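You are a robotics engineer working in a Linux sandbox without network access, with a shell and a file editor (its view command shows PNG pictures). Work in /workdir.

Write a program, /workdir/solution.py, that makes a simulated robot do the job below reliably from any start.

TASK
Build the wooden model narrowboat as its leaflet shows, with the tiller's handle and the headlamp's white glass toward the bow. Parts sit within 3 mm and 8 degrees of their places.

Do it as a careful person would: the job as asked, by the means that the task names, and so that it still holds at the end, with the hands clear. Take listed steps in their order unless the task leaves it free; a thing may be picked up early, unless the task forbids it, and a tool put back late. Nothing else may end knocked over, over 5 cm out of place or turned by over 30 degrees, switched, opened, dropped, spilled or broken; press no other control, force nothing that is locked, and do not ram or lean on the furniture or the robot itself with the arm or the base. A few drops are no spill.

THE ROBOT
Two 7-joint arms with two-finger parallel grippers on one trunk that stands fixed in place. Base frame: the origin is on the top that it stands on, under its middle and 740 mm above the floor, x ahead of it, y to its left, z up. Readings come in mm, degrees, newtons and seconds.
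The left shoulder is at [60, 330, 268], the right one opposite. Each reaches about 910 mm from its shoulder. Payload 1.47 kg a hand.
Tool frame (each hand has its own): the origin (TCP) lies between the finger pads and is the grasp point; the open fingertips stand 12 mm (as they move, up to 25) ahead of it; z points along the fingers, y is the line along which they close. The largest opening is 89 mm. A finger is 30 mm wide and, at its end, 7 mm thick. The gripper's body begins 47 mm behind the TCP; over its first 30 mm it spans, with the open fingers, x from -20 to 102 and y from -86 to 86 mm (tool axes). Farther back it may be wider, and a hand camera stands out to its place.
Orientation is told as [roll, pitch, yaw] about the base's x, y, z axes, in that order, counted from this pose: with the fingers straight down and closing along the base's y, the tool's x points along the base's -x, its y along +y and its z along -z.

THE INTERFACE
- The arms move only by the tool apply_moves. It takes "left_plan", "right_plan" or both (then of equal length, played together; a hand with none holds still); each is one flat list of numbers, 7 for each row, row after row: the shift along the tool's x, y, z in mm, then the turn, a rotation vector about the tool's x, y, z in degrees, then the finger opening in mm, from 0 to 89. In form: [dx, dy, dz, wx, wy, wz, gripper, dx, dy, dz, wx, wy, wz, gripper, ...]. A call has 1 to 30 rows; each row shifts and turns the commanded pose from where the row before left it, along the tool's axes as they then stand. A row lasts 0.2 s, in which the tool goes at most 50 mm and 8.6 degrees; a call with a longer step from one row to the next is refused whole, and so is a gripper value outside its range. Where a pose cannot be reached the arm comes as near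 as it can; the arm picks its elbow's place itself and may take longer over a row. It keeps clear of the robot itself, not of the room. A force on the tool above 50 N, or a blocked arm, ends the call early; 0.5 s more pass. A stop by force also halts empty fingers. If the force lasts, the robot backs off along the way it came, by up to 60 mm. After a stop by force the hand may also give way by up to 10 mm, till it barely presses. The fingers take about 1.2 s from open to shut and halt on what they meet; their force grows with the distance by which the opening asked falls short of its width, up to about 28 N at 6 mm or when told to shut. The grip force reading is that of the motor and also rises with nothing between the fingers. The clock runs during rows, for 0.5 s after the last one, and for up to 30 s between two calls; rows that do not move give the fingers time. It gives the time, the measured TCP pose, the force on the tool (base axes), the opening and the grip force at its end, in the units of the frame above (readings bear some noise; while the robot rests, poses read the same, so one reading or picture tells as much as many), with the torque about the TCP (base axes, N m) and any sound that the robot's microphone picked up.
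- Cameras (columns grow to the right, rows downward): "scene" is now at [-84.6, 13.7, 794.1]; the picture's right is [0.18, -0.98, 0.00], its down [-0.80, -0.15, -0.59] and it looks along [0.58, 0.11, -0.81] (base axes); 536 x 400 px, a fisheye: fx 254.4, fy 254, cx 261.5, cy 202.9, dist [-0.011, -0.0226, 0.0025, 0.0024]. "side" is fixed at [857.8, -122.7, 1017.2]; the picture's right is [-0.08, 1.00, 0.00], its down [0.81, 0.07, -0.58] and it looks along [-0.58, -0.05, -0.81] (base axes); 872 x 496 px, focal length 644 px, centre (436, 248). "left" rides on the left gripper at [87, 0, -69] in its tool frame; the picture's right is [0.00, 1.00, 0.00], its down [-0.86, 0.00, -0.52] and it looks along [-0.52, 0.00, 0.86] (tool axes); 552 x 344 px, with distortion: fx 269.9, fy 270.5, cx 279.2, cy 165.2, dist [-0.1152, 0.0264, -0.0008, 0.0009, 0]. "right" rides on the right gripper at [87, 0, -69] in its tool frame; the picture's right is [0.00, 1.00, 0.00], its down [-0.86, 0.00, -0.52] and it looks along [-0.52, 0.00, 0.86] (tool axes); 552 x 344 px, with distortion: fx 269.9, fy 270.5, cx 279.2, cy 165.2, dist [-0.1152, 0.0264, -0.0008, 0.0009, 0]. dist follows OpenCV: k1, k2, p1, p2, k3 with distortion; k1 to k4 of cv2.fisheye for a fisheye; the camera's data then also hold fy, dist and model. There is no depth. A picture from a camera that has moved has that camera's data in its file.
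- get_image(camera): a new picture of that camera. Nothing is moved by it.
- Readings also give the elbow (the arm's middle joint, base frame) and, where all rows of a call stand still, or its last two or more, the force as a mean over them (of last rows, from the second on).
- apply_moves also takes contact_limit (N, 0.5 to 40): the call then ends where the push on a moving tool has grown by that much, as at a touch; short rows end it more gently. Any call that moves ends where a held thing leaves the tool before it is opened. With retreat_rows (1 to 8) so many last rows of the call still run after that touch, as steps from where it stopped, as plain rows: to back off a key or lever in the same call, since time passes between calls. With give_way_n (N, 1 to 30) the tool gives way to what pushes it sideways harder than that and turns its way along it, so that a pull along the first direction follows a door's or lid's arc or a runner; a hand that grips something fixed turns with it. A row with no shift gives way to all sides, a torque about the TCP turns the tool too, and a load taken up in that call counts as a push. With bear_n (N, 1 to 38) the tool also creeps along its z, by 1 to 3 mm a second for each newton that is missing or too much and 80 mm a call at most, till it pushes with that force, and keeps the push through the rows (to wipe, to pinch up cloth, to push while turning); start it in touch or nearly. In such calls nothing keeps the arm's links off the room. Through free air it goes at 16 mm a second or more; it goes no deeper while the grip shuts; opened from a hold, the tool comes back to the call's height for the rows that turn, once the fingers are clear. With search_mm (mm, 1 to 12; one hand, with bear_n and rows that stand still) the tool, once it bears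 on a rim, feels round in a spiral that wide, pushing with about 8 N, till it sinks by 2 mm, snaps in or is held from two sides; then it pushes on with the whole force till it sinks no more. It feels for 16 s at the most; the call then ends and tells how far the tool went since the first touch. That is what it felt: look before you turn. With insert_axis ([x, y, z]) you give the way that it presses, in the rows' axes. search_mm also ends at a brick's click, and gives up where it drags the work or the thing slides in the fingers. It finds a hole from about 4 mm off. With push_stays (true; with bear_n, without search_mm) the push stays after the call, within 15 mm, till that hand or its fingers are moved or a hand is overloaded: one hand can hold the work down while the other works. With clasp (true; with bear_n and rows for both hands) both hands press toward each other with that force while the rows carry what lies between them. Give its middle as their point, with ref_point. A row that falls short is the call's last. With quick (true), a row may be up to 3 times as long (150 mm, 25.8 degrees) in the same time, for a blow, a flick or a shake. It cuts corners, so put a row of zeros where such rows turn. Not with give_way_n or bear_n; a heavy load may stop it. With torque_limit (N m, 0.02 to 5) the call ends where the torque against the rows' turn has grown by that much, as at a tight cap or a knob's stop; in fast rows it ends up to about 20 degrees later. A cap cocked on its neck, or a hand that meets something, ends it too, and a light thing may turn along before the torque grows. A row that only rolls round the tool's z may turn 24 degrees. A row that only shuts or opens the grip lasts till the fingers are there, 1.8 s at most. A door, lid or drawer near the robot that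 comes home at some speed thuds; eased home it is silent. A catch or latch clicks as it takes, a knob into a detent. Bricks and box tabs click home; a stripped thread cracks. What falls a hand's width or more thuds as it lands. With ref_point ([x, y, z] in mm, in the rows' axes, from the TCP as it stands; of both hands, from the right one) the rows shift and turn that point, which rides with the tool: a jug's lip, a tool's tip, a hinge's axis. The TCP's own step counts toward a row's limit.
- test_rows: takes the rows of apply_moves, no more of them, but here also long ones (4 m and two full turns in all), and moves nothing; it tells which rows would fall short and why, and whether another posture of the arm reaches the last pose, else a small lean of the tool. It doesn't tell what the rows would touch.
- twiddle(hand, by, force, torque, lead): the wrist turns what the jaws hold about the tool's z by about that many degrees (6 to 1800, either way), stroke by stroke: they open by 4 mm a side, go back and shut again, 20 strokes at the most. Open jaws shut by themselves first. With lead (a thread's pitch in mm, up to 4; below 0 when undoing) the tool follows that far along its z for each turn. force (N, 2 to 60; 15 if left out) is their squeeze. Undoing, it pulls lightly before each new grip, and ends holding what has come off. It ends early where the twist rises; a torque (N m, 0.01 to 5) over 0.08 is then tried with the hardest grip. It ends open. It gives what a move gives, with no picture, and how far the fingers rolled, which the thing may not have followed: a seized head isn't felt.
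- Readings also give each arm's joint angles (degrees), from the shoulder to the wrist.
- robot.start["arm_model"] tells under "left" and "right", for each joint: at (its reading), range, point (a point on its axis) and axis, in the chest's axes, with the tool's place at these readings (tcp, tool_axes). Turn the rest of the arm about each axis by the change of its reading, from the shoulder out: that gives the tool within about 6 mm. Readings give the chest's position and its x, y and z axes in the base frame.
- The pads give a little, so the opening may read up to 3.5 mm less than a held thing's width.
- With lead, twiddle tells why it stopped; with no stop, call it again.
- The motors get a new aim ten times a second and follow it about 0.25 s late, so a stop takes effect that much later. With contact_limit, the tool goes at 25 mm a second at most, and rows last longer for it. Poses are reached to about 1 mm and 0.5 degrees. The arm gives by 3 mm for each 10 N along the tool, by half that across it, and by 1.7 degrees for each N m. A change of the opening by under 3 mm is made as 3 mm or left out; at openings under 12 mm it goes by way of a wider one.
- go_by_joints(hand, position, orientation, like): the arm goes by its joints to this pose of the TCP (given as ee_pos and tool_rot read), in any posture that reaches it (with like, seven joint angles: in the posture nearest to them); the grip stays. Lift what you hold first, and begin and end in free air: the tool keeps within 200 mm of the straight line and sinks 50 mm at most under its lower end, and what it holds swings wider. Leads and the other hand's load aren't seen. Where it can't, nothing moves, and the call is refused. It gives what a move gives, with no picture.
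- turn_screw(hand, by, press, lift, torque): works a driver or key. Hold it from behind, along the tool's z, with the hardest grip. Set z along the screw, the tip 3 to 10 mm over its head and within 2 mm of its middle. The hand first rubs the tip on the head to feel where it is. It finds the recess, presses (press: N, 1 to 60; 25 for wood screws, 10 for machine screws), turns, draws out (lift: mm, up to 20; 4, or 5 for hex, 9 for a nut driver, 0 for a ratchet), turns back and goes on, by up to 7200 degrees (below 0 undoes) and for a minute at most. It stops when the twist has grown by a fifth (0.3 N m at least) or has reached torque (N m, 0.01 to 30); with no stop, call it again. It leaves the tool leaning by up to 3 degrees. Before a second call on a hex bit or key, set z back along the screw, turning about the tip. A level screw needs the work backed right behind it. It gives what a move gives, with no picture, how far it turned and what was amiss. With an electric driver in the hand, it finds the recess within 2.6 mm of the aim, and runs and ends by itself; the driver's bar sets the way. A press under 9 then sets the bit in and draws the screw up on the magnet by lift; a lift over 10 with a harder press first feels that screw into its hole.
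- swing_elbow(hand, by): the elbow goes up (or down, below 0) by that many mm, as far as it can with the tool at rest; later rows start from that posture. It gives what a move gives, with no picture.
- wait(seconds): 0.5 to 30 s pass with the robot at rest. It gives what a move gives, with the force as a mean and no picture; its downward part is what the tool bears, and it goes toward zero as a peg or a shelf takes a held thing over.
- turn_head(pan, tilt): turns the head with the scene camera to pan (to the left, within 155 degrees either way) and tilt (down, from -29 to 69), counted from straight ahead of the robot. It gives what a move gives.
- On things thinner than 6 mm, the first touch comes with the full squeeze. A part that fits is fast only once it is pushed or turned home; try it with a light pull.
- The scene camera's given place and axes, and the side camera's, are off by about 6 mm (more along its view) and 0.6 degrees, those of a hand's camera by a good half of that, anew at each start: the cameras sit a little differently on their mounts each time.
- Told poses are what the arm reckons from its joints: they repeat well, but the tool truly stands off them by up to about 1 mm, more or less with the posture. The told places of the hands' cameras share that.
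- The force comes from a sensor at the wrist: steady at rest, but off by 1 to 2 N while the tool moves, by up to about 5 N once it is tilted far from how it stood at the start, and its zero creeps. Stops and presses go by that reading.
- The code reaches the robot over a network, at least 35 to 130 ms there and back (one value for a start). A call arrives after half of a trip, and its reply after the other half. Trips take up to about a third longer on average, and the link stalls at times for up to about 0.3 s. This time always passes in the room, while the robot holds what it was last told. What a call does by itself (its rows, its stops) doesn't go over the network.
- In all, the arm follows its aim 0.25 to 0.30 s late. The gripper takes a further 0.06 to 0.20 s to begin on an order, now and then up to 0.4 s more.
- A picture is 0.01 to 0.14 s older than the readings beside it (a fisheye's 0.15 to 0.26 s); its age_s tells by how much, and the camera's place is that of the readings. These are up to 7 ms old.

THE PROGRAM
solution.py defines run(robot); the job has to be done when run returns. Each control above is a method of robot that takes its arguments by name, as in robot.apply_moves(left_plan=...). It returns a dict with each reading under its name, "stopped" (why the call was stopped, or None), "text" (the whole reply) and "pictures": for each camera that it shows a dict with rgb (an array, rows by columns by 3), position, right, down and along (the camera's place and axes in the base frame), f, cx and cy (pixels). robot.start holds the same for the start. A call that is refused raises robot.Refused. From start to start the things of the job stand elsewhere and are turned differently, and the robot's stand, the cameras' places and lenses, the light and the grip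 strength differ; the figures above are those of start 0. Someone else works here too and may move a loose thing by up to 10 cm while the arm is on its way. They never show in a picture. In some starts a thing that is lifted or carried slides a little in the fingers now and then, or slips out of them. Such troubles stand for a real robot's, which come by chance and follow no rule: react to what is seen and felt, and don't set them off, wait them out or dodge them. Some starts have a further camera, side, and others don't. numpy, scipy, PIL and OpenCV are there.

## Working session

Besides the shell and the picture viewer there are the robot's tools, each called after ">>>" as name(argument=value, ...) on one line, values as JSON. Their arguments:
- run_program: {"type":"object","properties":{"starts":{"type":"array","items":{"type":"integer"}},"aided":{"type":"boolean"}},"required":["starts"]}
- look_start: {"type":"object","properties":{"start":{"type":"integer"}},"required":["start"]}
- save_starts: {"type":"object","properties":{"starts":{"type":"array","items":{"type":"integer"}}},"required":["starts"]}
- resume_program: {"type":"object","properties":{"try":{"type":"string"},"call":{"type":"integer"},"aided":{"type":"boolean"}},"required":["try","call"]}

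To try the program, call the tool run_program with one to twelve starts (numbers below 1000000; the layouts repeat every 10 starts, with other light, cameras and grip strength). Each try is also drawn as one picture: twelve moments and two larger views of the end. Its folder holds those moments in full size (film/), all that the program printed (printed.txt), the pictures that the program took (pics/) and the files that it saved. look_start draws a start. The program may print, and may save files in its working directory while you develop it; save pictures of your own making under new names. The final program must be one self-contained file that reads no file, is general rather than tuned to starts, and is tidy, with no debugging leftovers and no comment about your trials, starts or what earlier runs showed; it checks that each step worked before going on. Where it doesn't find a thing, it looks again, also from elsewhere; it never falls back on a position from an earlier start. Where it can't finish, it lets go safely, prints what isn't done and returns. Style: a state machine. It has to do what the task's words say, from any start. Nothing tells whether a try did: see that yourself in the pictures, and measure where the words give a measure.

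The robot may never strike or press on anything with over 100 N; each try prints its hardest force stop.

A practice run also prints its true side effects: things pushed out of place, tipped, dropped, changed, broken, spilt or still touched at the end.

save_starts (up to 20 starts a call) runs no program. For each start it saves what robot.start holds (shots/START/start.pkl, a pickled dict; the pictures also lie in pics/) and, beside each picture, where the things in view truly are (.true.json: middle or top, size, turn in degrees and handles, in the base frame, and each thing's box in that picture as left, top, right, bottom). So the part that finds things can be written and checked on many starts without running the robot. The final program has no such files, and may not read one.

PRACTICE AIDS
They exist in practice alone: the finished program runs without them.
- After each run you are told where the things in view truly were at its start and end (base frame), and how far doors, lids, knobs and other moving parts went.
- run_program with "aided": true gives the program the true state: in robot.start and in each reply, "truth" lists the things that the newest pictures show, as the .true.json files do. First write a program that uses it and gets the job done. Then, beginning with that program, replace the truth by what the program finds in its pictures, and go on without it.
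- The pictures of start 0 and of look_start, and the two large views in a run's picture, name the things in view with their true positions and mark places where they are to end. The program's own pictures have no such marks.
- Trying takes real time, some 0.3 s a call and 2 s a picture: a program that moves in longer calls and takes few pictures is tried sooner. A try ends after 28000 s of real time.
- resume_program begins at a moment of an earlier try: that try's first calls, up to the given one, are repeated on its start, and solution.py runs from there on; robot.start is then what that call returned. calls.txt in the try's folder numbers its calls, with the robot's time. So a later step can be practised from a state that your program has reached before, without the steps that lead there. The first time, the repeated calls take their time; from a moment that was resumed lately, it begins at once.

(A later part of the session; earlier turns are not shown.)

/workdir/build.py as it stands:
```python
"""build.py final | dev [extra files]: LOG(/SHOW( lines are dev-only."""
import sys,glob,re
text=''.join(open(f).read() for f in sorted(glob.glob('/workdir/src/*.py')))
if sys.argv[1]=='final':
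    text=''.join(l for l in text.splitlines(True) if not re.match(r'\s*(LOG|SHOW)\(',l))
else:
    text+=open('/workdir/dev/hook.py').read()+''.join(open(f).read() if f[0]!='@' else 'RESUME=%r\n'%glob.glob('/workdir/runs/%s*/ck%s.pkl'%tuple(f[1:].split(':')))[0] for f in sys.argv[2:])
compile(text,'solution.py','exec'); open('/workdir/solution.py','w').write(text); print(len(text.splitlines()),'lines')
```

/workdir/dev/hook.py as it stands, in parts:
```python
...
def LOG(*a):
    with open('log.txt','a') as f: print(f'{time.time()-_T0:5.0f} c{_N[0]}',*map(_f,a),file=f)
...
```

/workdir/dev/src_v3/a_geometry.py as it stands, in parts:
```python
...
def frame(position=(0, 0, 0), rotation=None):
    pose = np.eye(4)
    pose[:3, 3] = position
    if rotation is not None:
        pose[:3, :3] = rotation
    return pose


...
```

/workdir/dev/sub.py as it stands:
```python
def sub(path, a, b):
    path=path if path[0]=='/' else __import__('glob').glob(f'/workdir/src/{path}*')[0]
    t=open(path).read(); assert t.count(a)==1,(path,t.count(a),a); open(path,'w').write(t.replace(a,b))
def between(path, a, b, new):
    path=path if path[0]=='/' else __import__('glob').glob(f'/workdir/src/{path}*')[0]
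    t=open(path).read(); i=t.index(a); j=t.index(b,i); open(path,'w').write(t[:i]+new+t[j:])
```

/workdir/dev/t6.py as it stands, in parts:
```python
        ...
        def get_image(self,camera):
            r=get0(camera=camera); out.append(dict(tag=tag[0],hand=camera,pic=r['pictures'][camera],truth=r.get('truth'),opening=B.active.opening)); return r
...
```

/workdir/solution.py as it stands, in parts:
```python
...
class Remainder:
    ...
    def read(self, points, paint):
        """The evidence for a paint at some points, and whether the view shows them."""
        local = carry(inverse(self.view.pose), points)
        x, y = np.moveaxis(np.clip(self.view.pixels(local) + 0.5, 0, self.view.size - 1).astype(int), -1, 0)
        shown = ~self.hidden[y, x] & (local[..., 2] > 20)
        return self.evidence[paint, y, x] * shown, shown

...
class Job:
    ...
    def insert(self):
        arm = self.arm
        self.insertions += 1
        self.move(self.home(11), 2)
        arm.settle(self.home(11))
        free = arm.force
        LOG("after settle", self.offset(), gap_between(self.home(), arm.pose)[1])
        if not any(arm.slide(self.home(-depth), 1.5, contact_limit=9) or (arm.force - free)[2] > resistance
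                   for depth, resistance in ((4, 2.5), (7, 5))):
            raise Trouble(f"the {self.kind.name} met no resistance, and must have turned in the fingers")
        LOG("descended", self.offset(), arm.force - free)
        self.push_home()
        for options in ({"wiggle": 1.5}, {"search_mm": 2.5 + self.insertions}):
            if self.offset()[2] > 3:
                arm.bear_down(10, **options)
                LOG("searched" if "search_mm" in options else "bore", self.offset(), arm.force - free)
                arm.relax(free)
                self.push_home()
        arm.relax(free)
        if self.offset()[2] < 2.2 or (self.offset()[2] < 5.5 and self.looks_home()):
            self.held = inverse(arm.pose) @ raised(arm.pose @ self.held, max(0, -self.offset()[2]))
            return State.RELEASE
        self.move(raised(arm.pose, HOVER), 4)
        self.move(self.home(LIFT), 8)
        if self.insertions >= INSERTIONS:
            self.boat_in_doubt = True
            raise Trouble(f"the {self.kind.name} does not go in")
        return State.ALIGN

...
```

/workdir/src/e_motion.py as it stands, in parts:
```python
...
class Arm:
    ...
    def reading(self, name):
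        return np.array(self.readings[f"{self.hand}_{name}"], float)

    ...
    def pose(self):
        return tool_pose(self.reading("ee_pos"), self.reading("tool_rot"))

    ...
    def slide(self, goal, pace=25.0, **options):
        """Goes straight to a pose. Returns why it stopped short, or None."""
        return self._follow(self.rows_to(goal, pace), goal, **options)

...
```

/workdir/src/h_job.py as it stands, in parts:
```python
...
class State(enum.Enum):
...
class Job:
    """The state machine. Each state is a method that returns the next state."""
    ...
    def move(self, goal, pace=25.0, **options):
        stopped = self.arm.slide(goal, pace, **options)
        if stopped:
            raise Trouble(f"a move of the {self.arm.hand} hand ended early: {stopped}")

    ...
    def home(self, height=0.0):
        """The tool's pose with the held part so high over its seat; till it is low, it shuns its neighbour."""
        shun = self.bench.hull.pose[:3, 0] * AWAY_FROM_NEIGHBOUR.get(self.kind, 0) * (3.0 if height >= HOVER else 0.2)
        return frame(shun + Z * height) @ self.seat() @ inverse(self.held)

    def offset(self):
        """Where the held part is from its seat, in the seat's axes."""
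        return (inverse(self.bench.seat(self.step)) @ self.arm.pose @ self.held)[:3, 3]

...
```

```bash
cd /workdir; grep -n -E "^(48[5-9]|49[0-6]) " runs/049_start282/calls.txt | cut -c1-250; grep -a -E " c(48[0-9]|49[0-4]) " runs/045_start282/log.txt | cut -c1-200; cat dev/hook.py | head -80
```

```text
485:485 920.7 s wait
486:486 924.3 s get_image
487:487 925.3 s apply_moves
488:488 926.2 s apply_moves
489:489 928.8 s apply_moves
490:490 930.0 s apply_moves
491:491 932.1 s wait
492:492 933.7 s apply_moves
493:493 935.5 s apply_moves
494:494 938.4 s go_by_joints
495:495 939.3 s go_by_joints
496:496 941.4 s apply_moves
 1143 c480 == ALIGN chimney t=915
 1147 c482 held 0.45 [-0.22 -0.32 -0.23] [0.05 -0.47 0.18] 
 1147 c482   shown o049
 1147 c482 boat 1.00 16 <254.94 -95.94 -0.22 | -0.02 -0.04 -91.24>
 1147 c482   shown o050
 1152 c486 held 0.39 [-0.24 -0.28 -0.25] [0.12 -0.55 0.40] 
 1152 c486   shown o051
 1152 c486 boat 0.79 98 <254.79 -96.11 0.51 | 0.04 0.12 -91.32>
 1153 c486   shown o052
 1153 c486 == INSERT chimney t=921
 1154 c488 after settle [0.06 -0.36 11.15] 0.18
 1157 c489   stopped apply_moves stopped in row 11 (right hand): the force on the tool changed by as much as was asked; the commanded pose now lies on the row's line, as far along as the tool got
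 1157 c489 descended [-0.14 -0.42 -0.94] [-0.10 -0.40 0.70]
 1157 c489 == RELEASE chimney t=927
 1159 c491 == CHECK chimney t=930
 1161 c493 boat 0.76 188 <255.01 -95.53 0.67 | 0.03 0.06 -91.07>
 1161 c493   shown o053
 1161 c493 examine chimney 1 0.72 (0.92 1.11)
 1161 c493   shown o054
 1161 c493 check [-0.39 -0.03 -0.64] (0.67 1.12)
 1161 c493 == CHOOSE chimney t=931
 1161 c493 == CHOOSE chimney t=931
 1161 c493 == PLAN water can t=931
 1179 c493 plan water can@[344.90 -296.40 11.40]t91m0.68 right 100.83 detour 20.60 0.00 0.00
 1179 c493 == APPROACH water can t=931

import pickle,time,traceback,os,types
_T0=time.time(); _N=[0,0]; _J=[None]; _SEEN=set()
def _f(x):
    if isinstance(x,np.ndarray) and x.shape==(4,4): return f"<{' '.join(f'{v:.2f}' for v in x[:3,3])} | {' '.join(f'{v:.2f}' for v in rotvec_of(x))}>"
    if isinstance(x,np.ndarray): return '['+' '.join(f'{v:.2f}' for v in x.ravel())+']'
    if isinstance(x,(float,np.floating)): return f'{x:.2f}'
    if isinstance(x,(list,tuple)): return '('+' '.join(map(_f,x))+')'
    if isinstance(x,Thing): return f'{x.kind.name}@{_f(x.centre.round(1))}t{angle_between(x.pose[:3,2],Z):.0f}m{x.merit:.2f}'
    if isinstance(x,Kind): return x.name
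    return str(x)
def LOG(*a):
    with open('log.txt','a') as f: print(f'{time.time()-_T0:5.0f} c{_N[0]}',*map(_f,a),file=f)
def SHOW(tag,v,items,screens=()):
    s=3; im=cv2.resize(np.clip(v.colours,0,255).astype('u1')[:,:,::-1],None,fx=s,fy=s,interpolation=cv2.INTER_CUBIC)
    for k,(sh,T) in enumerate(items):
        scr=list(screens)+[q for s2,T2 in items[:k] for q in moved(s2.solids,T2)]
        for u in outline(v,sh,T,scr,2)[1]: cv2.circle(im,tuple((((u+.5)*s-.5)*8).astype(int)),7,((0,255,0),(255,0,255),(255,255,0))[k%3],-1,cv2.LINE_AA,3)
    _N[1]+=1; cv2.imwrite(f'o{_N[1]:03d}_{tag}.jpg',im[::-1,::-1]); LOG('  shown',f'o{_N[1]:03d}')
def _truth(T,j):
    for t in T:
        if j.kind.name in t['name'] and j.held is None and _J[1].name=='SEARCH' and str(t['centre']) not in _SEEN:
            _SEEN.add(str(t['centre'])); LOG('  true-lost',t['name'],np.array(t['centre']),'hull',carry(inverse(j.bench.hull.pose),t['centre']),'tilt',t['tilt'],'yaw',t['yaw'])
        if j.kind.name in t['name'] and j.held is not None:
            P=j.arm.pose@j.held; d=np.array(t['centre'])-carry(P,j.kind.shape.centre)
            if np.linalg.norm(d)<60: LOG('  true-held',d,'tool',d@j.arm.pose[:3,:3],'tilt',t['tilt'],angle_between(P[:3,2],Z),'yaw',t['yaw'],yaw_of(P))
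class _Spy:
    def __init__(s,r): s.r=r; s.start=r.start; s.Refused=r.Refused
    def __getattr__(s,n):
        f=getattr(s.r,n)
        def g(**k):
            _N[0]+=1
            try: r=BEFORE(s.r,n,k) or f(**k)
            except s.Refused as e: LOG('  REFUSED',n,str(e)[:300],k.get('hand'),np.array(k.get('like',0)),*[a.joints for a in _J[0].bench.arms]); raise
            r=AFTER(s.r,n,k,r)
            if n=='get_image' and r.get('truth') and _J[0] and _J[0].step is not None: _truth(r['truth'],_J[0])
            if r.get('stopped'): LOG('  stopped',n,r['stopped'])
            if 'search_mm' in k or 'bear_n' in k or 'heard' in r['text'] or 'sound' in r['text'].lower(): LOG('  text',' / '.join(l for l in r['text'].splitlines() if not l.startswith(('left_','right_','chest','head','time')))[:600])
            return r
        return g
_KINDS={k.name:k for k in PARTS+FIXTURES}
class _P(pickle.Pickler):
    def persistent_id(s,o):
        if isinstance(o,_Spy): return ('robot',)
        if isinstance(o,Kind): return ('kind',o.name)
        if isinstance(o,State): return ('state',o.name)
        if isinstance(o,type) and o.__module__==Kind.__module__: return ('class',o.__name__)
def _load(path,robot):
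    class U(pickle.Unpickler):
        def persistent_load(s,p): return robot if p[0]=='robot' else _KINDS[p[1]] if p[0]=='kind' else State[p[1]] if p[0]=='state' else globals()[p[1]]
    return U(open(path,'rb')).load()
RESUME=None
def _mark(job,state):
    LOG('==',state.name, job.kind.name if job.step is not None else '', 't=%.0f'%job.bench.active.readings['time'])
    if state.name in ('CHOOSE','ALIGN','INSERT'):
        v=job.views; job.views=[]; r=job.bench.active.readings; r.pop('pictures',None)
        _P(open(f'ck{_N[0]}.pkl','wb')).dump((job,state,_N[0])); job.views=v
_step0=Job.advance
def _step(self,state):
    _J[0]=self; _J[1:]=[state]; _mark(self,state)
    if STOP(self,state): return State.DONE
    try: return _step0(self,state)
    except Exception: LOG(traceback.format_exc()); print(traceback.format_exc()[-700:]); return State.DONE
Job.advance=_step
def STOP(job,state): return False
def AFTER(robot,n,k,r): return r
def BEFORE(robot,n,k): return None
def run(robot):
    robot=_Spy(robot)
    if RESUME:
        job,state,_N[0]=_load(RESUME,robot); job.run(state)
    else: Job(robot).run()
```

```bash
cd /workdir; cat > dev/s9.py <<'EOF'
def STOP(job,state): return state.name!='INSERT'
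def _ins(self):
    arm=self.arm; off=frame(np.array([2.0,1.8,0]))
    self.move(off@self.home(11),2); free=arm.force
    for h in (9,7.5,6,4.5,3,1.5,0,-2,-4,-6):
        st=arm.slide(off@self.home(h),1.5,contact_limit=9)
        r=self.robot.get_image(camera=arm.hand)
        t=[t for t in r['truth'] if 'chimney' in t['name']]
        LOG(h,self.offset(),arm.force-free,arm.opening,arm.reading('grasp_force'),arm.reading('moment'),[(np.array(q['centre']),q['tilt'],q['yaw']) for q in t],arm.pose[:3,3])
    return State.DONE
Job.insert=_ins
EOF
python build.py dev dev/s9.py @045_start282:486
```

```text
2884 lines
```

>>> resume_program(try="045_start282", call=486, aided=true)

```text
start 282: the program ran to its end; ended at 936 s after 21 calls; force stops 0; side effects: model chimney on the floor; model roof is still touched; picture: runs/050_start282/film.png
truly, at the start (base frame, mm): model hull middle [264.0, -89.0, 26.0], turned -91.0 degrees; red cabin middle [445.0, 209.0, 21.0], turned -177.0 degrees; blue cabin middle [117.0, -11.0, 17.0], turned -24.0 degrees; green cabin middle [212.0, 222.0, 21.0], turned -92.0 degrees; cabin roof middle [376.0, -31.0, 21.0], turned -86.0 degrees; model chimney middle [104.0, -197.0, 7.0], turned -145.0 degrees; model water can middle [345.0, -296.0, 10.0], turned -167.0 degrees; mushroom vent middle [159.0, -467.0, 12.0], turned -51.0 degrees; mushroom vent middle [174.0, -398.0, 12.0], turned 112.0 degrees; model life ring middle [420.0, -318.0, 5.0], turned -89.0 degrees; model tiller middle [265.0, -587.0, 6.0], turned 173.0 degrees; bow board middle [255.0, -503.0, 32.0], turned -90.0 degrees; model headlamp middle [123.0, -568.0, 18.0], turned 8.0 degrees; model boat leaflet middle [543.0, -50.0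, 133.0], turned -91.0 degrees; roof rest middle [376.0, -31.0, 6.0], turned -86.0 degrees
truly, at the end (base frame, mm): model hull middle [255.0, -95.0, 26.0], turned -91.0 degrees; red cabin middle [257.0, 10.0, 63.0], turned 89.0 degrees; blue cabin middle [257.0, -51.0, 59.0], turned -91.0 degrees; green cabin middle [254.0, -137.0, 63.0], turned -91.0 degrees; cabin roof middle [255.0, -76.0, 85.0], turned -91.0 degrees; model chimney middle [-931.0, -60.0, -733.0], turned -32.0 degrees; model water can middle [345.0, -296.0, 10.0], turned -167.0 degrees; mushroom vent middle [159.0, -467.0, 12.0], turned -51.0 degrees; mushroom vent middle [174.0, -398.0, 12.0], turned 112.0 degrees; model life ring middle [420.0, -318.0, 5.0], turned -89.0 degrees; model tiller middle [265.0, -587.0, 6.0], turned 173.0 degrees; bow board middle [255.0, -503.0, 32.0], turned -90.0 degrees; model headlamp middle [123.0, -568.0, 18.0], turned 8.0 degrees; roof rest middle [376.0, -31.0, 6.0], turned -86.0 degrees; model boat leaflet middle [543.0, -50.0, 133.0], turned -91.0 degrees
```

```bash
cd /workdir; cut -c1-250 runs/050_start282/log.txt | head -40; ls runs/050_start282/pics
```

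```text
    0 c486 == INSERT chimney t=921
    1 c489 9 [-1.52 2.23 8.95] [0.00 -0.10 0.00] 0.00 [22.30] [0.10 -0.02 -0.08] (([-931.00 -60.00 -733.00] 90 -32.00)) [274.40 17.60 119.60]
    2 c491 7.50 [-1.40 2.37 7.71] [-0.10 0.00 0.10] 0.00 [22.40] [0.09 -0.03 -0.07] (([-931.00 -60.00 -733.00] 90 -32.00)) [274.50 17.50 118.40]
    3 c493 6 [-1.29 2.27 6.51] [0.00 0.00 0.10] 0.00 [21.90] [0.09 -0.02 -0.06] (([-931.00 -60.00 -733.00] 90 -32.00)) [274.40 17.40 117.20]
    3 c495 4.50 [-1.22 2.34 4.35] [0.20 -0.10 0.10] 0.00 [22.10] [0.10 -0.02 -0.05] (([-931.00 -60.00 -733.00] 90 -32.00)) [274.50 17.30 115.00]
    4 c497 3 [-1.29 2.37 3.21] [0.10 0.00 0.10] 0.00 [22.00] [0.10 -0.02 -0.06] (([-931.00 -60.00 -733.00] 90 -32.00)) [274.50 17.40 113.90]
    4 c499 1.50 [-1.32 2.54 2.05] [0.10 0.20 0.10] 0.00 [22.90] [0.10 -0.03 -0.05] (([-931.00 -60.00 -733.00] 90 -32.00)) [274.70 17.40 112.70]
    5 c501 0 [-1.40 2.24 -0.05] [0.20 -0.20 0.00] 0.00 [22.20] [0.12 0.01 -0.07] (([-931.00 -60.00 -733.00] 90 -32.00)) [274.40 17.50 110.60]
    6 c503 -2 [-1.09 2.24 -2.55] [0.20 -0.10 0.10] 0.00 [22.10] [0.10 -0.01 -0.07] (([-931.00 -60.00 -733.00] 90 -32.00)) [274.40 17.20 108.10]
    7 c505 -4 [-1.40 2.34 -3.45] [0.20 -0.10 0.10] 0.00 [22.70] [0.11 -0.01 -0.05] (([-931.00 -60.00 -733.00] 90 -32.00)) [274.50 17.50 107.20]
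    8 c507 -6 [-2.30 2.29 -5.59] [0.50 0.00 1.00] 0.00 [21.90] [0.10 -0.03 -0.06] (([-931.00 -60.00 -733.00] 90 -32.00)) [274.40 18.40 105.10]
539_right.json
539_right.png
542_right.json
542_right.png
544_right.json
544_right.png
546_right.json
546_right.png
548_right.json
548_right.png
550_right.json
550_right.png
552_right.json
552_right.png
554_right.json
554_right.png
556_right.json
556_right.png
558_right.json
558_right.png
560_right.json
560_right.png
```

```bash
cd /workdir; python - <<'EOF'
exec(open('/workdir/dev/sub.py').read())
sub('h_job','met no resistance, and must have turned in the fingers','met no resistance at its seat')
EOF
python build.py final; wc solution.py; awk 'length>120' solution.py | wc -l; grep -n -E "LOG|SHOW|RESUME|open\(" solution.py; sed -n 1,480p solution.py
```

```text
2773 lines
  2773  17444 141616 solution.py
0
"""Builds the wooden model narrowboat with two arms and their hand cameras.

Lengths are in mm, angles in degrees, poses are 4x4 matrices in the base frame.
"""
import collections
import contextlib
import dataclasses
import enum
import functools
import itertools

import cv2
import numpy as np
from scipy.linalg import block_diag
from scipy.spatial import ConvexHull
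from scipy.spatial.transform import Rotation

# ---------------------------------------------------------------- geometry

X, Y, Z = np.eye(3)
FINGERS_DOWN = np.diag([-1.0, 1.0, -1.0])
FAR = 60.0  # clearances beyond this are not told apart


def unit(v):
    v = np.asarray(v, float)
    return v / (np.linalg.norm(v, axis=-1, keepdims=True) + 1e-12)


def frame(position=(0, 0, 0), rotation=None):
    pose = np.eye(4)
    pose[:3, 3] = position
    if rotation is not None:
        pose[:3, :3] = rotation
    return pose


def turn(rotvec):
    return frame(rotation=Rotation.from_rotvec(rotvec, degrees=True).as_matrix())


def flat(x, y, yaw, z=0.0):
    return frame((x, y, z)) @ turn(Z * yaw)


def raised(pose, height):
    return pose + np.multiply.outer(height, frame(Z) - np.eye(4))


def inverse(pose):
    return frame(-pose[:3, :3].T @ pose[:3, 3], pose[:3, :3].T)


def carry(pose, points):
    return np.asarray(points, float) @ pose[:3, :3].T + pose[:3, 3]


def nudge(pose, step, pivot=(0, 0, 0)):
    """The pose shifted by step[:3] and turned by step[3:] about its point `pivot` (outer axes)."""
    centre = carry(pose, pivot)
    return frame(centre + step[:3]) @ turn(step[3:]) @ frame(-centre) @ pose


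def rotvec_of(pose):
    return Rotation.from_matrix(pose[:3, :3]).as_rotvec(degrees=True)


def angle_between(a, b):
    return np.degrees(np.arccos(np.clip((unit(a) * unit(b)).sum(-1), -1, 1)))


def swing(a, b):
    """The least turn that takes direction a to direction b."""
    axis = np.cross(unit(a), unit(b))
    if np.linalg.norm(axis) < 1e-9:
        axis = np.cross(a, X if abs(unit(a)[0]) < 0.9 else Y)
    return turn(unit(axis) * angle_between(a, b))


def gap_between(a, b, point=(0, 0, 0)):
    """How far two poses differ: distance of `point`, and angle."""
    return (np.linalg.norm(carry(a, point) - carry(b, point)),
            np.linalg.norm(rotvec_of(inverse(a) @ b)))


def yaw_of(pose):
    return np.degrees(np.arctan2(pose[1, 0], pose[0, 0]))


class Solid:
    """A convex body between two outlines that have equally many corners."""

    def __init__(self, low, high, paint):
        self.low, self.high, self.paint = np.array(low, float), np.array(high, float), paint
        low, high = self.low, self.high
        self.corners = np.vstack([low, high])
        self.centre, self.least, self.most = self.corners.mean(0), self.corners.min(0), self.corners.max(0)
        self.radius = float(np.linalg.norm(self.corners - self.centre, axis=1).max())
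        low2, high2 = np.roll(low, -1, 0), np.roll(high, -1, 0)
        caps = [np.cross(a, b).sum(0) for a, b in ((low, low2), (high, high2))]
        normals = unit(np.vstack([np.cross(high2 - low, high - low2), caps]))
        anchors = np.vstack([low, low[0], high[0]])
        self.normals = normals * np.sign(((anchors - self.centre) * normals).sum(1))[:, None]
        self.offsets = (self.normals * anchors).sum(1)

    def moved(self, pose):
        return Solid(carry(pose, self.low), carry(pose, self.high), self.paint)

    def clearance(self, points):
        """A lower bound of the points' distances from the body; below 0 inside it."""
        return (points @ self.normals.T - self.offsets).max(-1)

    def edges(self):
        """Each edge's two ends and two faces."""
        n = len(self.low)
        for i in range(n):
            yield self.low[i], self.low[(i + 1) % n], i, n
            yield self.high[i], self.high[(i + 1) % n], i, n + 1
            yield self.low[i], self.high[i], i, (i - 1) % n

    def triangles(self):
        """Each triangle of the surface and its face."""
        n, low, high = len(self.low), self.low, self.high
        for i in range(n):
            j = (i + 1) % n
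            yield (low[i], low[j], high[j]), i
            yield (low[i], high[j], high[i]), i
            yield (low[i], low[j], low.mean(0)), n
            yield (high[i], high[j], high.mean(0)), n + 1


def prism(outline, bottom, top, paint):
    return Solid([(x, y, bottom) for x, y in outline], [(x, y, top) for x, y in outline], paint)


def box(xs, ys, zs, paint):
    (a, b), (c, d) = xs, ys
    return prism([(a, c), (b, c), (b, d), (a, d)], *zs, paint)


def block(length, width, bottom, top, paint, x=0.0):
    return box((x - length / 2, x + length / 2), (-width / 2, width / 2), (bottom, top), paint)


def lathe(profile, paint, x=0.0, sides=20):
    """The solids of a turned piece; its profile lists (radius, height)."""
    a = np.arange(sides) * 2 * np.pi / sides
    rings = [np.c_[x + r * np.cos(a), r * np.sin(a), np.full(sides, z)] for r, z in profile]
    return [Solid(low, high, paint) for low, high in zip(rings, rings[1:]) if high[0, 2] > low[0, 2]]


def rod(radius, bottom, top, paint, x=0.0, sides=20):
    return lathe([(radius, bottom), (radius, top)], paint, x, sides)


def mirrored(half):
    return list(half) + [(x, -y) for x, y in reversed(half)]


def moved(solids, pose):
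    return [solid.moved(pose) for solid in solids]


def cast(solids, origin, rays):
    """Depth, paint (-1 for a miss) and normal of what each unit ray meets first."""
    depth = np.full(len(rays), np.inf)
    paint = np.full(len(rays), -1)
    normal = np.zeros((len(rays), 3))
    for solid in solids:
        to_centre = solid.centre - origin
        near = np.flatnonzero(to_centre @ to_centre - (rays @ to_centre) ** 2 < solid.radius ** 2)
        if not len(near):
            continue
        slope = rays[near] @ solid.normals.T
        reach = (solid.offsets - solid.normals @ origin) / np.where(slope == 0, 1e-12, slope)
        entries = np.where(slope < 0, reach, -np.inf)
        entry = entries.max(1)
        hit = (entry < np.where(slope >= 0, reach, np.inf).min(1)) & (entry > 0) & (entry < depth[near])
        depth[near[hit]], paint[near[hit]] = entry[hit], solid.paint
        normal[near[hit]] = solid.normals[entries[hit].argmax(1)]
    return depth, paint, normal


def clearance(solids, points, limit=FAR, table=0.0):
    """Each point's distance from the table and the solids, up to `limit`."""
    spots = points.reshape(-1, 3)
    least = np.minimum(spots[:, 2] - table, limit)
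    low, high = spots.min(0) - limit, spots.max(0) + limit
    for solid in solids:
        if (solid.most > low).all() and (solid.least < high).all():
            near = np.flatnonzero(((spots > solid.least - limit) & (spots < solid.most + limit)).all(1))
            from_ball = np.linalg.norm(spots[near] - solid.centre, axis=1) - solid.radius
            least[near] = np.minimum(least[near], np.maximum(solid.clearance(spots[near]), from_ball))
    return least.reshape(points.shape[:-1])


class Shape:
    """Solids in a thing's own frame, with points spread over their edges and their surface."""

    def __init__(self, solids, step=1.5, samples=400, spots=()):
        self.solids = solids
        self.spots = spots  # telling places on level faces: point, normal, and whether a hole is there
        self.corners = np.vstack([solid.corners for solid in solids])
        self.corners = self.corners[ConvexHull(self.corners).vertices]
        self.centre = (self.corners.min(0) + self.corners.max(0)) / 2
        self.radius = float(np.linalg.norm(self.corners - self.centre, axis=1).max())
        self._spread_on_edges(step)
        self._spread_on_surface(samples)

    def _spread_on_edges(self, step):
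        rows = []
        for solid in self.solids:
            for a, b, one, other in solid.edges():
                length = np.linalg.norm(b - a)
                if length > 0.8:
                    count = max(1, round(length / step), min(3, round(length / 1.5)))
                    rest = np.r_[(b - a) / length, solid.normals[one], solid.normals[other]]
                    rows += [np.r_[a + (b - a) * (k + 0.5) / count, rest] for k in range(count)]
        rows = np.array(rows)
        rows = rows[self.clearance(rows[:, :3]) > -0.05]
        self.edge, self.tangent, self.face_a, self.face_b = np.hsplit(rows, 4)

    def _spread_on_surface(self, samples):
        faces = [(corners, solid.normals[face], solid.paint)
                 for solid in self.solids for corners, face in solid.triangles()]
        corners, normals, paints = (np.array(column) for column in zip(*faces))
        areas = np.linalg.norm(np.cross(corners[:, 1] - corners[:, 0], corners[:, 2] - corners[:, 0]), axis=1) / 2
        chosen = np.searchsorted(np.cumsum(areas), (np.arange(samples) + 0.5) / samples * areas.sum())
        shares = np.random.default_rng(0).dirichlet([1, 1, 1], samples)
        points = (corners[chosen] * shares[:, :, None]).sum(1)
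        bare = self.clearance(points + 0.01 * normals[chosen]) > 0
        self.skin, self.skin_normal, self.skin_paint = points[bare], normals[chosen][bare], paints[chosen][bare]
        self.skin_area = areas.sum() / samples

    def clearance(self, points):
        return np.min([solid.clearance(points) for solid in self.solids], axis=0)


# ---------------------------------------------------------------- the kit

RED, GREEN, BLUE, ORANGE, YELLOW, BRASS, BLACK, CREAM, GREY, WALNUT, PINE, WHITE, TABLE = range(13)
INK = 0.03  # thickness given to painted marks and to the mouths of holes
DECK, CABIN_HEIGHT, ROOF_THICKNESS = 42.0, 34.0, 9.0
BOARD_HEIGHT, REST_HEIGHT = 16.0, 12.0
DECK_OUTLINE = mirrored([(-190, 12), (-183, 25), (-165, 34), (110, 34), (140, 29), (170, 17), (192, 2)])
SIDEWAYS = frame(rotation=[[0, 0, 1], [1, 0, 0], [0, 1, 0]])  # stands a drawing up, facing along x


def dowel(bottom, top, x=0.0, paint=PINE):
    return rod(2.9, bottom, top, paint, x, sides=12)


def hull_solids():
    strake = np.add(DECK_OUTLINE, np.sign(DECK_OUTLINE))
    solids = [prism(DECK_OUTLINE, 12.4, 30, BLACK), prism(strake, 29.4, 31.3, CREAM),
              prism(DECK_OUTLINE, 30, DECK, GREY), block(6.4, 24.6, DECK, DECK + INK, BLACK, 125)]
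    solids += [block(6.4, 6.4, DECK, DECK + INK, BLACK, x) for x in (-172, 163)]
    for x in (-129, -81, -58, -30, -7, 90):
        solids += dowel(DECK, DECK + 8.5, x)
    return solids


def plinth_solids():
    layers = [block(420 - 2 * inset, 100 - 2 * inset, z, z + 1, WALNUT).low
              for inset, z in ((2.6, 0), (0, 2.6), (0, 9.8), (2.6, 12.4))]
    return [Solid(low, high, WALNUT) for low, high in zip(layers, layers[1:])]


def cabin_solids(length, paint, peg):
    solids = [block(length, 56, 0, CABIN_HEIGHT, paint)]
    for end in (-1, 1):
        solids += rod(3.4, -INK, 0, BLACK, end * (length / 2 - 11), sides=12)
    return solids + (dowel(CABIN_HEIGHT, CABIN_HEIGHT + 8) if peg else [])


def roof_solids():
    top = ROOF_THICKNESS
    solids = [block(245, 58, 0, top, CREAM)] + rod(8, top, top + 8, PINE, 27.5)
    solids += [box((-118.5, 118.5), (side * 24.5, side * 28.7), (top, top + 2), RED) for side in (-1, 1)]
    for x in (-107.5, -85.5, -55.5, -15.5, 61, 101.5):
        solids += rod(3.2, -INK, top + INK, BLACK, x, sides=12)
    return solids


def striped(heights, paints, piece):
    return [solid for low, high, paint in zip(heights, heights[1:], itertools.cycle(paints))
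            for solid in piece(low, high, paint)]


def chimney_solids():
    return dowel(-7.5, 0) + striped([0, 20, 23.3, 26.2, 29.5, 32.4, 35.7, 36.4], [BLACK, BRASS],
                                    lambda low, high, paint: rod(6.8, low, high, paint))


def can_solids():
    def belt(low, high, paint):
        return lathe([(10.5 - low / 36, low), (10.5 - high / 36, high)], paint)

    return (dowel(-7.5, 0) + striped([0, 2, 4.4, 14.6, 17, 18], [YELLOW, RED], belt)
            + lathe([(10, 18), (7.2, 21.5), (6.7, 24.4), (2, 26)], YELLOW))


def vent_solids():
    return dowel(-7.5, 0, paint=BRASS) + lathe(
        [(7, 0), (7, 5), (10, 5), (10, 11), (7.7, 13.4), (4.2, 15)], BRASS)


def ring_solids():
    angles = np.linspace(0, 2 * np.pi, 21)
    return [prism([(r * np.cos(t), r * np.sin(t)) for r, t in ((8.7, a), (16.5, a), (16.5, b), (8.7, b))],
                  0, 9, ORANGE) for a, b in zip(angles, angles[1:])]


def tiller_solids():
    post = striped([0, 10.2, 15, 24.1, 28.9, 49.3], [RED, CREAM],
                   lambda low, high, paint: [block(12, 12, low, high, paint)])
    handle = moved(rod(2.9, 0, 27.6, CREAM, sides=12), frame((0, 0, 40.6)) @ turn(Y * 82))
    return [block(6, 6, -9, 0, PINE)] + post + handle


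def lamp_solids():
    drum = lathe([(5.2, -7.8), (7.9, -4.2), (7.9, 7)], BRASS) + lathe([(6.8, 7), (3, 8.9)], WHITE)
    return [block(6, 6, -9, 0, BRASS), block(10.8, 10.8, 0, 11, BRASS)] + moved(drum, frame((0, 0, 19)) @ SIDEWAYS)


def bow_board_solids():
    def diamond(size, depth, paint):
        return prism([(size, 18), (0, 18 + size), (-size, 18), (0, 18 - size)], -depth, depth, paint)

    plate = prism([(25.7, 0), (25.7, 10), (6, 40), (-6, 40), (-25.7, 10), (-25.7, 0)], -4, 4, BLUE)
    return [block(6, 24, -9, 0, PINE)] + moved(
        [plate, diamond(13.3, 4 + INK, CREAM), diamond(6.1, 4 + 2 * INK, RED)], SIDEWAYS)


def peg_board_solids():
    top = BOARD_HEIGHT
    solids = [block(210, 140, 0, top, WALNUT)]
    for x in (-78, -26, 26, 78):
        solids += moved(rod(4, top, top + INK, BLACK, x, sides=12), frame(35 * Y))
    return solids + moved([block(8, 8, top, top + INK, BLACK, x) for x in (-26, 26)], frame(-35 * Y))


def roof_rest_solids():
    return [block(12, 60, 0, REST_HEIGHT, PINE, x) for x in (-75, 75)] + [block(138, 12, 0, 4, PINE)]


def leaflet_solids(height=258):
    foot = [(0, -210, 4), (2, -210, 4), (2, 210, 4), (0, 210, 4)]
    return [Solid(foot, np.add(foot, (0.575 * height, 0, height)), WHITE)]


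@dataclasses.dataclass(eq=False)
class Pinch:
    """Two faces by which a part can be held: the axis across them, their distance, and the patch they share."""
    axis: np.ndarray
    width: float
    least: tuple
    most: tuple
    flaw: float = 0.0
    rough: bool = False  # whether the part may turn as the fingers shut
    ledges: tuple = ()  # the part's own planes that the fingertips have to stay above: direction and level


@dataclasses.dataclass
class Topple:
    """A way to bring a part onto a side that the hand cannot set it on: it is let go leaning, and settles."""
    before: np.ndarray  # the direction in its own frame that points at the table
    after: np.ndarray
    pinches: tuple = ()  # if not the usual ones


@dataclasses.dataclass(eq=False)
class Kind:
    """A kind of thing: its shape, the paints that give it away, and how it can lie and be held."""
    name: str
    shape: Shape
    keys: tuple
    downs: tuple = ()  # directions in its own frame that may point at the table, besides -z
    folds: int = 1  # in how many turns about its z it is the same
    pinches: tuple = ()
    perch: float = 0.0  # the height of its origin when it sits on its holder
    count: int = 1
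    tippy: bool = False  # whether it would topple if it were stood upright on the table
    lookalikes: tuple = ()  # turns after which it looks much the same, but is not
    flips: tuple = ()  # turns after which only its holes tell that it is not the same
    topples: tuple = ()
    sought: Shape = None  # what is matched in a rough search, if not its shape

    def __post_init__(self):
        self.sought = self.sought or self.shape
        self.rests = [self.lying(down) for down in (-Z, *self.downs)]
        self.stands = self.rests[self.tippy:]
        self.turns = [turn(Z * 360 * k / self.folds) for k in range(self.folds)]
        self.small = self.shape.radius < 38

    def grounded(self, pose, level=0.0):
        return frame(Z * (level - carry(pose, self.shape.corners)[:, 2].min())) @ pose

    def lying(self, down, level=0.0):
        return self.grounded(swing(down, -Z), level)


def leaning(*angles):
    return tuple(carry(turn(X * angle), -Z) for angle in angles)


def cabin(name, length, paint, peg):
    top = CABIN_HEIGHT
    pinches = (Pinch(Y, 56, (-16, 0, 4), (16, 0, top)), Pinch(Z, top, (-24, -28, top / 2), (24, 28, top / 2), 9))
    if length < 75:
        pinches += (Pinch(X, length, (0, -16, 4), (0, 16, top), 4),)
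    spots = [(X * end * (length / 2 - 11) + Z * height, normal, not height)
             for end in (-1, 1) for height, normal in ((0, -Z), (top, Z))]
    return Kind(name, Shape(cabin_solids(length, paint, peg), 2.5, spots=spots), (paint,),
                (X, Y, unit((0, 0.28, 1)) if peg else Z), 2, pinches,
                lookalikes=QUARTERS[1:2] * (length < 60), flips=(frame(Z * top) @ turn(X * 180),))


def roof_topples():
    """A roof on its back is turned over by one end; one that stands or leans on an edge is laid down by the other."""
    for side in (-1, 1):
        by_end = Pinch(Y, 58, (side * 104 - 16, 0, 0), (side * 104 + 16, 0, ROOF_THICKNESS))
        by_edge = tuple(Pinch(Z, 11, (x - 16, side * 26.5 - 2, 5.5), (x + 16, side * 26.5 + 2, 5.5), abs(x) / 25)
                        for x in (0, -100, 100))
        yield Topple(carry(turn(Y * side * 45), -Z), -Z, (by_end,))
        yield Topple(*leaning(-side * 65), -Z, by_edge)


def tiller_topples():
    """A tiller whose handle points up is taken by its ends and rolled onto its side."""
    by_ends = Pinch(Z, 58.3, (-3, -3, 20.15), (3, 3, 20.15))
    return (Topple(carry(turn(Z * side * 55), -X), -side * Y, (by_ends,)) for side in (-1, 1))


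ROUND = 24
QUARTERS = [turn(Z * angle) for angle in (0, 90, 180, 270)]
HULL = Kind("hull", Shape(plinth_solids() + hull_solids(), 4, 2400), (GREY,))
PEG_BOARD = Kind("peg board", Shape(peg_board_solids(), 4), (WALNUT,),
                 sought=Shape(peg_board_solids() + [block(270, 200, 0, INK, TABLE)], 50, 900))
LEAFLET = Kind("leaflet", Shape(leaflet_solids(), 6), (WHITE,),
               sought=Shape(leaflet_solids(70) + [box((-24, -2), (-235, 235), (0, INK), TABLE)], 50, 600))
RED_CABIN, BLUE_CABIN = cabin("red cabin", 70, RED, True), cabin("blue cabin", 50, BLUE, False)
GREEN_CABIN = cabin("green cabin", 119, GREEN, True)
ROOF = Kind("roof", Shape(roof_solids(), 3), (CREAM,), (Y, unit((-0.0435, 0, 1))), 1,
            (Pinch(Y, 58, (-16, 0, 0), (16, 0, ROOF_THICKNESS)),
             Pinch(X, 16, (27.5, 0, ROOF_THICKNESS), (27.5, 0, 17), 4, ledges=((Z, ROOF_THICKNESS),))),
            REST_HEIGHT, lookalikes=QUARTERS[2:3], topples=tuple(roof_topples()))
CHIMNEY = Kind("chimney", Shape(chimney_solids()), (BLACK, BRASS), leaning(90, 180), ROUND,
               (Pinch(Y, 13.6, (0, 0, 0), (0, 0, 36)),))
CAN = Kind("water can", Shape(can_solids()), (YELLOW,), leaning(91.6, 150), ROUND,
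           (Pinch(Y, 20.6, (0, 0, 0), (0, 0, 18)),))
VENT = Kind("vent", Shape(vent_solids()), (BRASS,), leaning(60, 90, 165, 180), ROUND,
            (Pinch(Y, 20, (0, 0, 5), (0, 0, 11)),), count=2, topples=(Topple(*leaning(105, 90)),),
            lookalikes=tuple(frame(Z * 11) @ turn(Z * way) @ turn(X * 60) @ frame(Z * -8) for way in range(0, 360, 60)))
RING = Kind("life ring", Shape(ring_solids()), (ORANGE,), leaning(25, 50, 90), ROUND,
            (Pinch(Y, 33, (0, 0, 0), (0, 0, 9)),))
TILLER = Kind("tiller", Shape(tiller_solids()), (RED,), (Y, -Y, -X), 1,
              (Pinch(X, 12, (0, -6, 0), (0, 6, 25)), Pinch(Y, 12, (-6, 0, 20), (6, 0, 49))), tippy=True,
              lookalikes=QUARTERS[1:], topples=tuple(tiller_topples()))
LAMP = Kind("headlamp", Shape(lamp_solids()), (BRASS,), tuple(unit(np.array([X, -X, Y, -Y]) - 0.18 * Z)), 1,
            (Pinch(Y, 15.8, (-4.2, 0, 17), (7, 0, 21)), Pinch(X, 16.7, (0, -2.5, 16.5), (0, 2.5, 21.5), 3)),
            lookalikes=QUARTERS[1:])
BOW_BOARD = Kind("bow board", Shape(bow_board_solids()), (BLUE,), (X,), 2,
                 (Pinch(Y, 51.4, (-4, 0, 0), (4, 0, 10)), Pinch(X, 8, (0, -12, 0), (0, 12, 30), 4)), BOARD_HEIGHT,
                 tippy=True)
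FIXTURES, CABINS = (HULL, PEG_BOARD, LEAFLET), (RED_CABIN, BLUE_CABIN, GREEN_CABIN)

ROOF_LEVEL = DECK + CABIN_HEIGHT
ROOF_TOP = ROOF_LEVEL + ROOF_THICKNESS
# The leaflet's order, and each part's seat: along the hull toward the bow, and above the table.
STEPS = ((RED_CABIN, -105, DECK), (BLUE_CABIN, -44, DECK), (GREEN_CABIN, 41.5, DECK), (ROOF, -19.5, ROOF_LEVEL),
         (CHIMNEY, -127, ROOF_TOP), (CAN, -75, ROOF_TOP), (VENT, -35, ROOF_TOP), (VENT, 82, ROOF_TOP),
         (RING, 8, ROOF_TOP), (TILLER, -172, DECK), (BOW_BOARD, 125, DECK), (LAMP, 163, DECK))
AWAY_FROM_NEIGHBOUR = {BLUE_CABIN: 1, GREEN_CABIN: 1, TILLER: -1}  # along the hull, where the gap is a narrow one
PARTS = tuple(dict.fromkeys(kind for kind, _, _ in STEPS))


def seated_solids(steps):
    """The solids of some steps' parts, in the hull's frame."""
    return [solid for kind, x, z in (STEPS[step] for step in steps)
```

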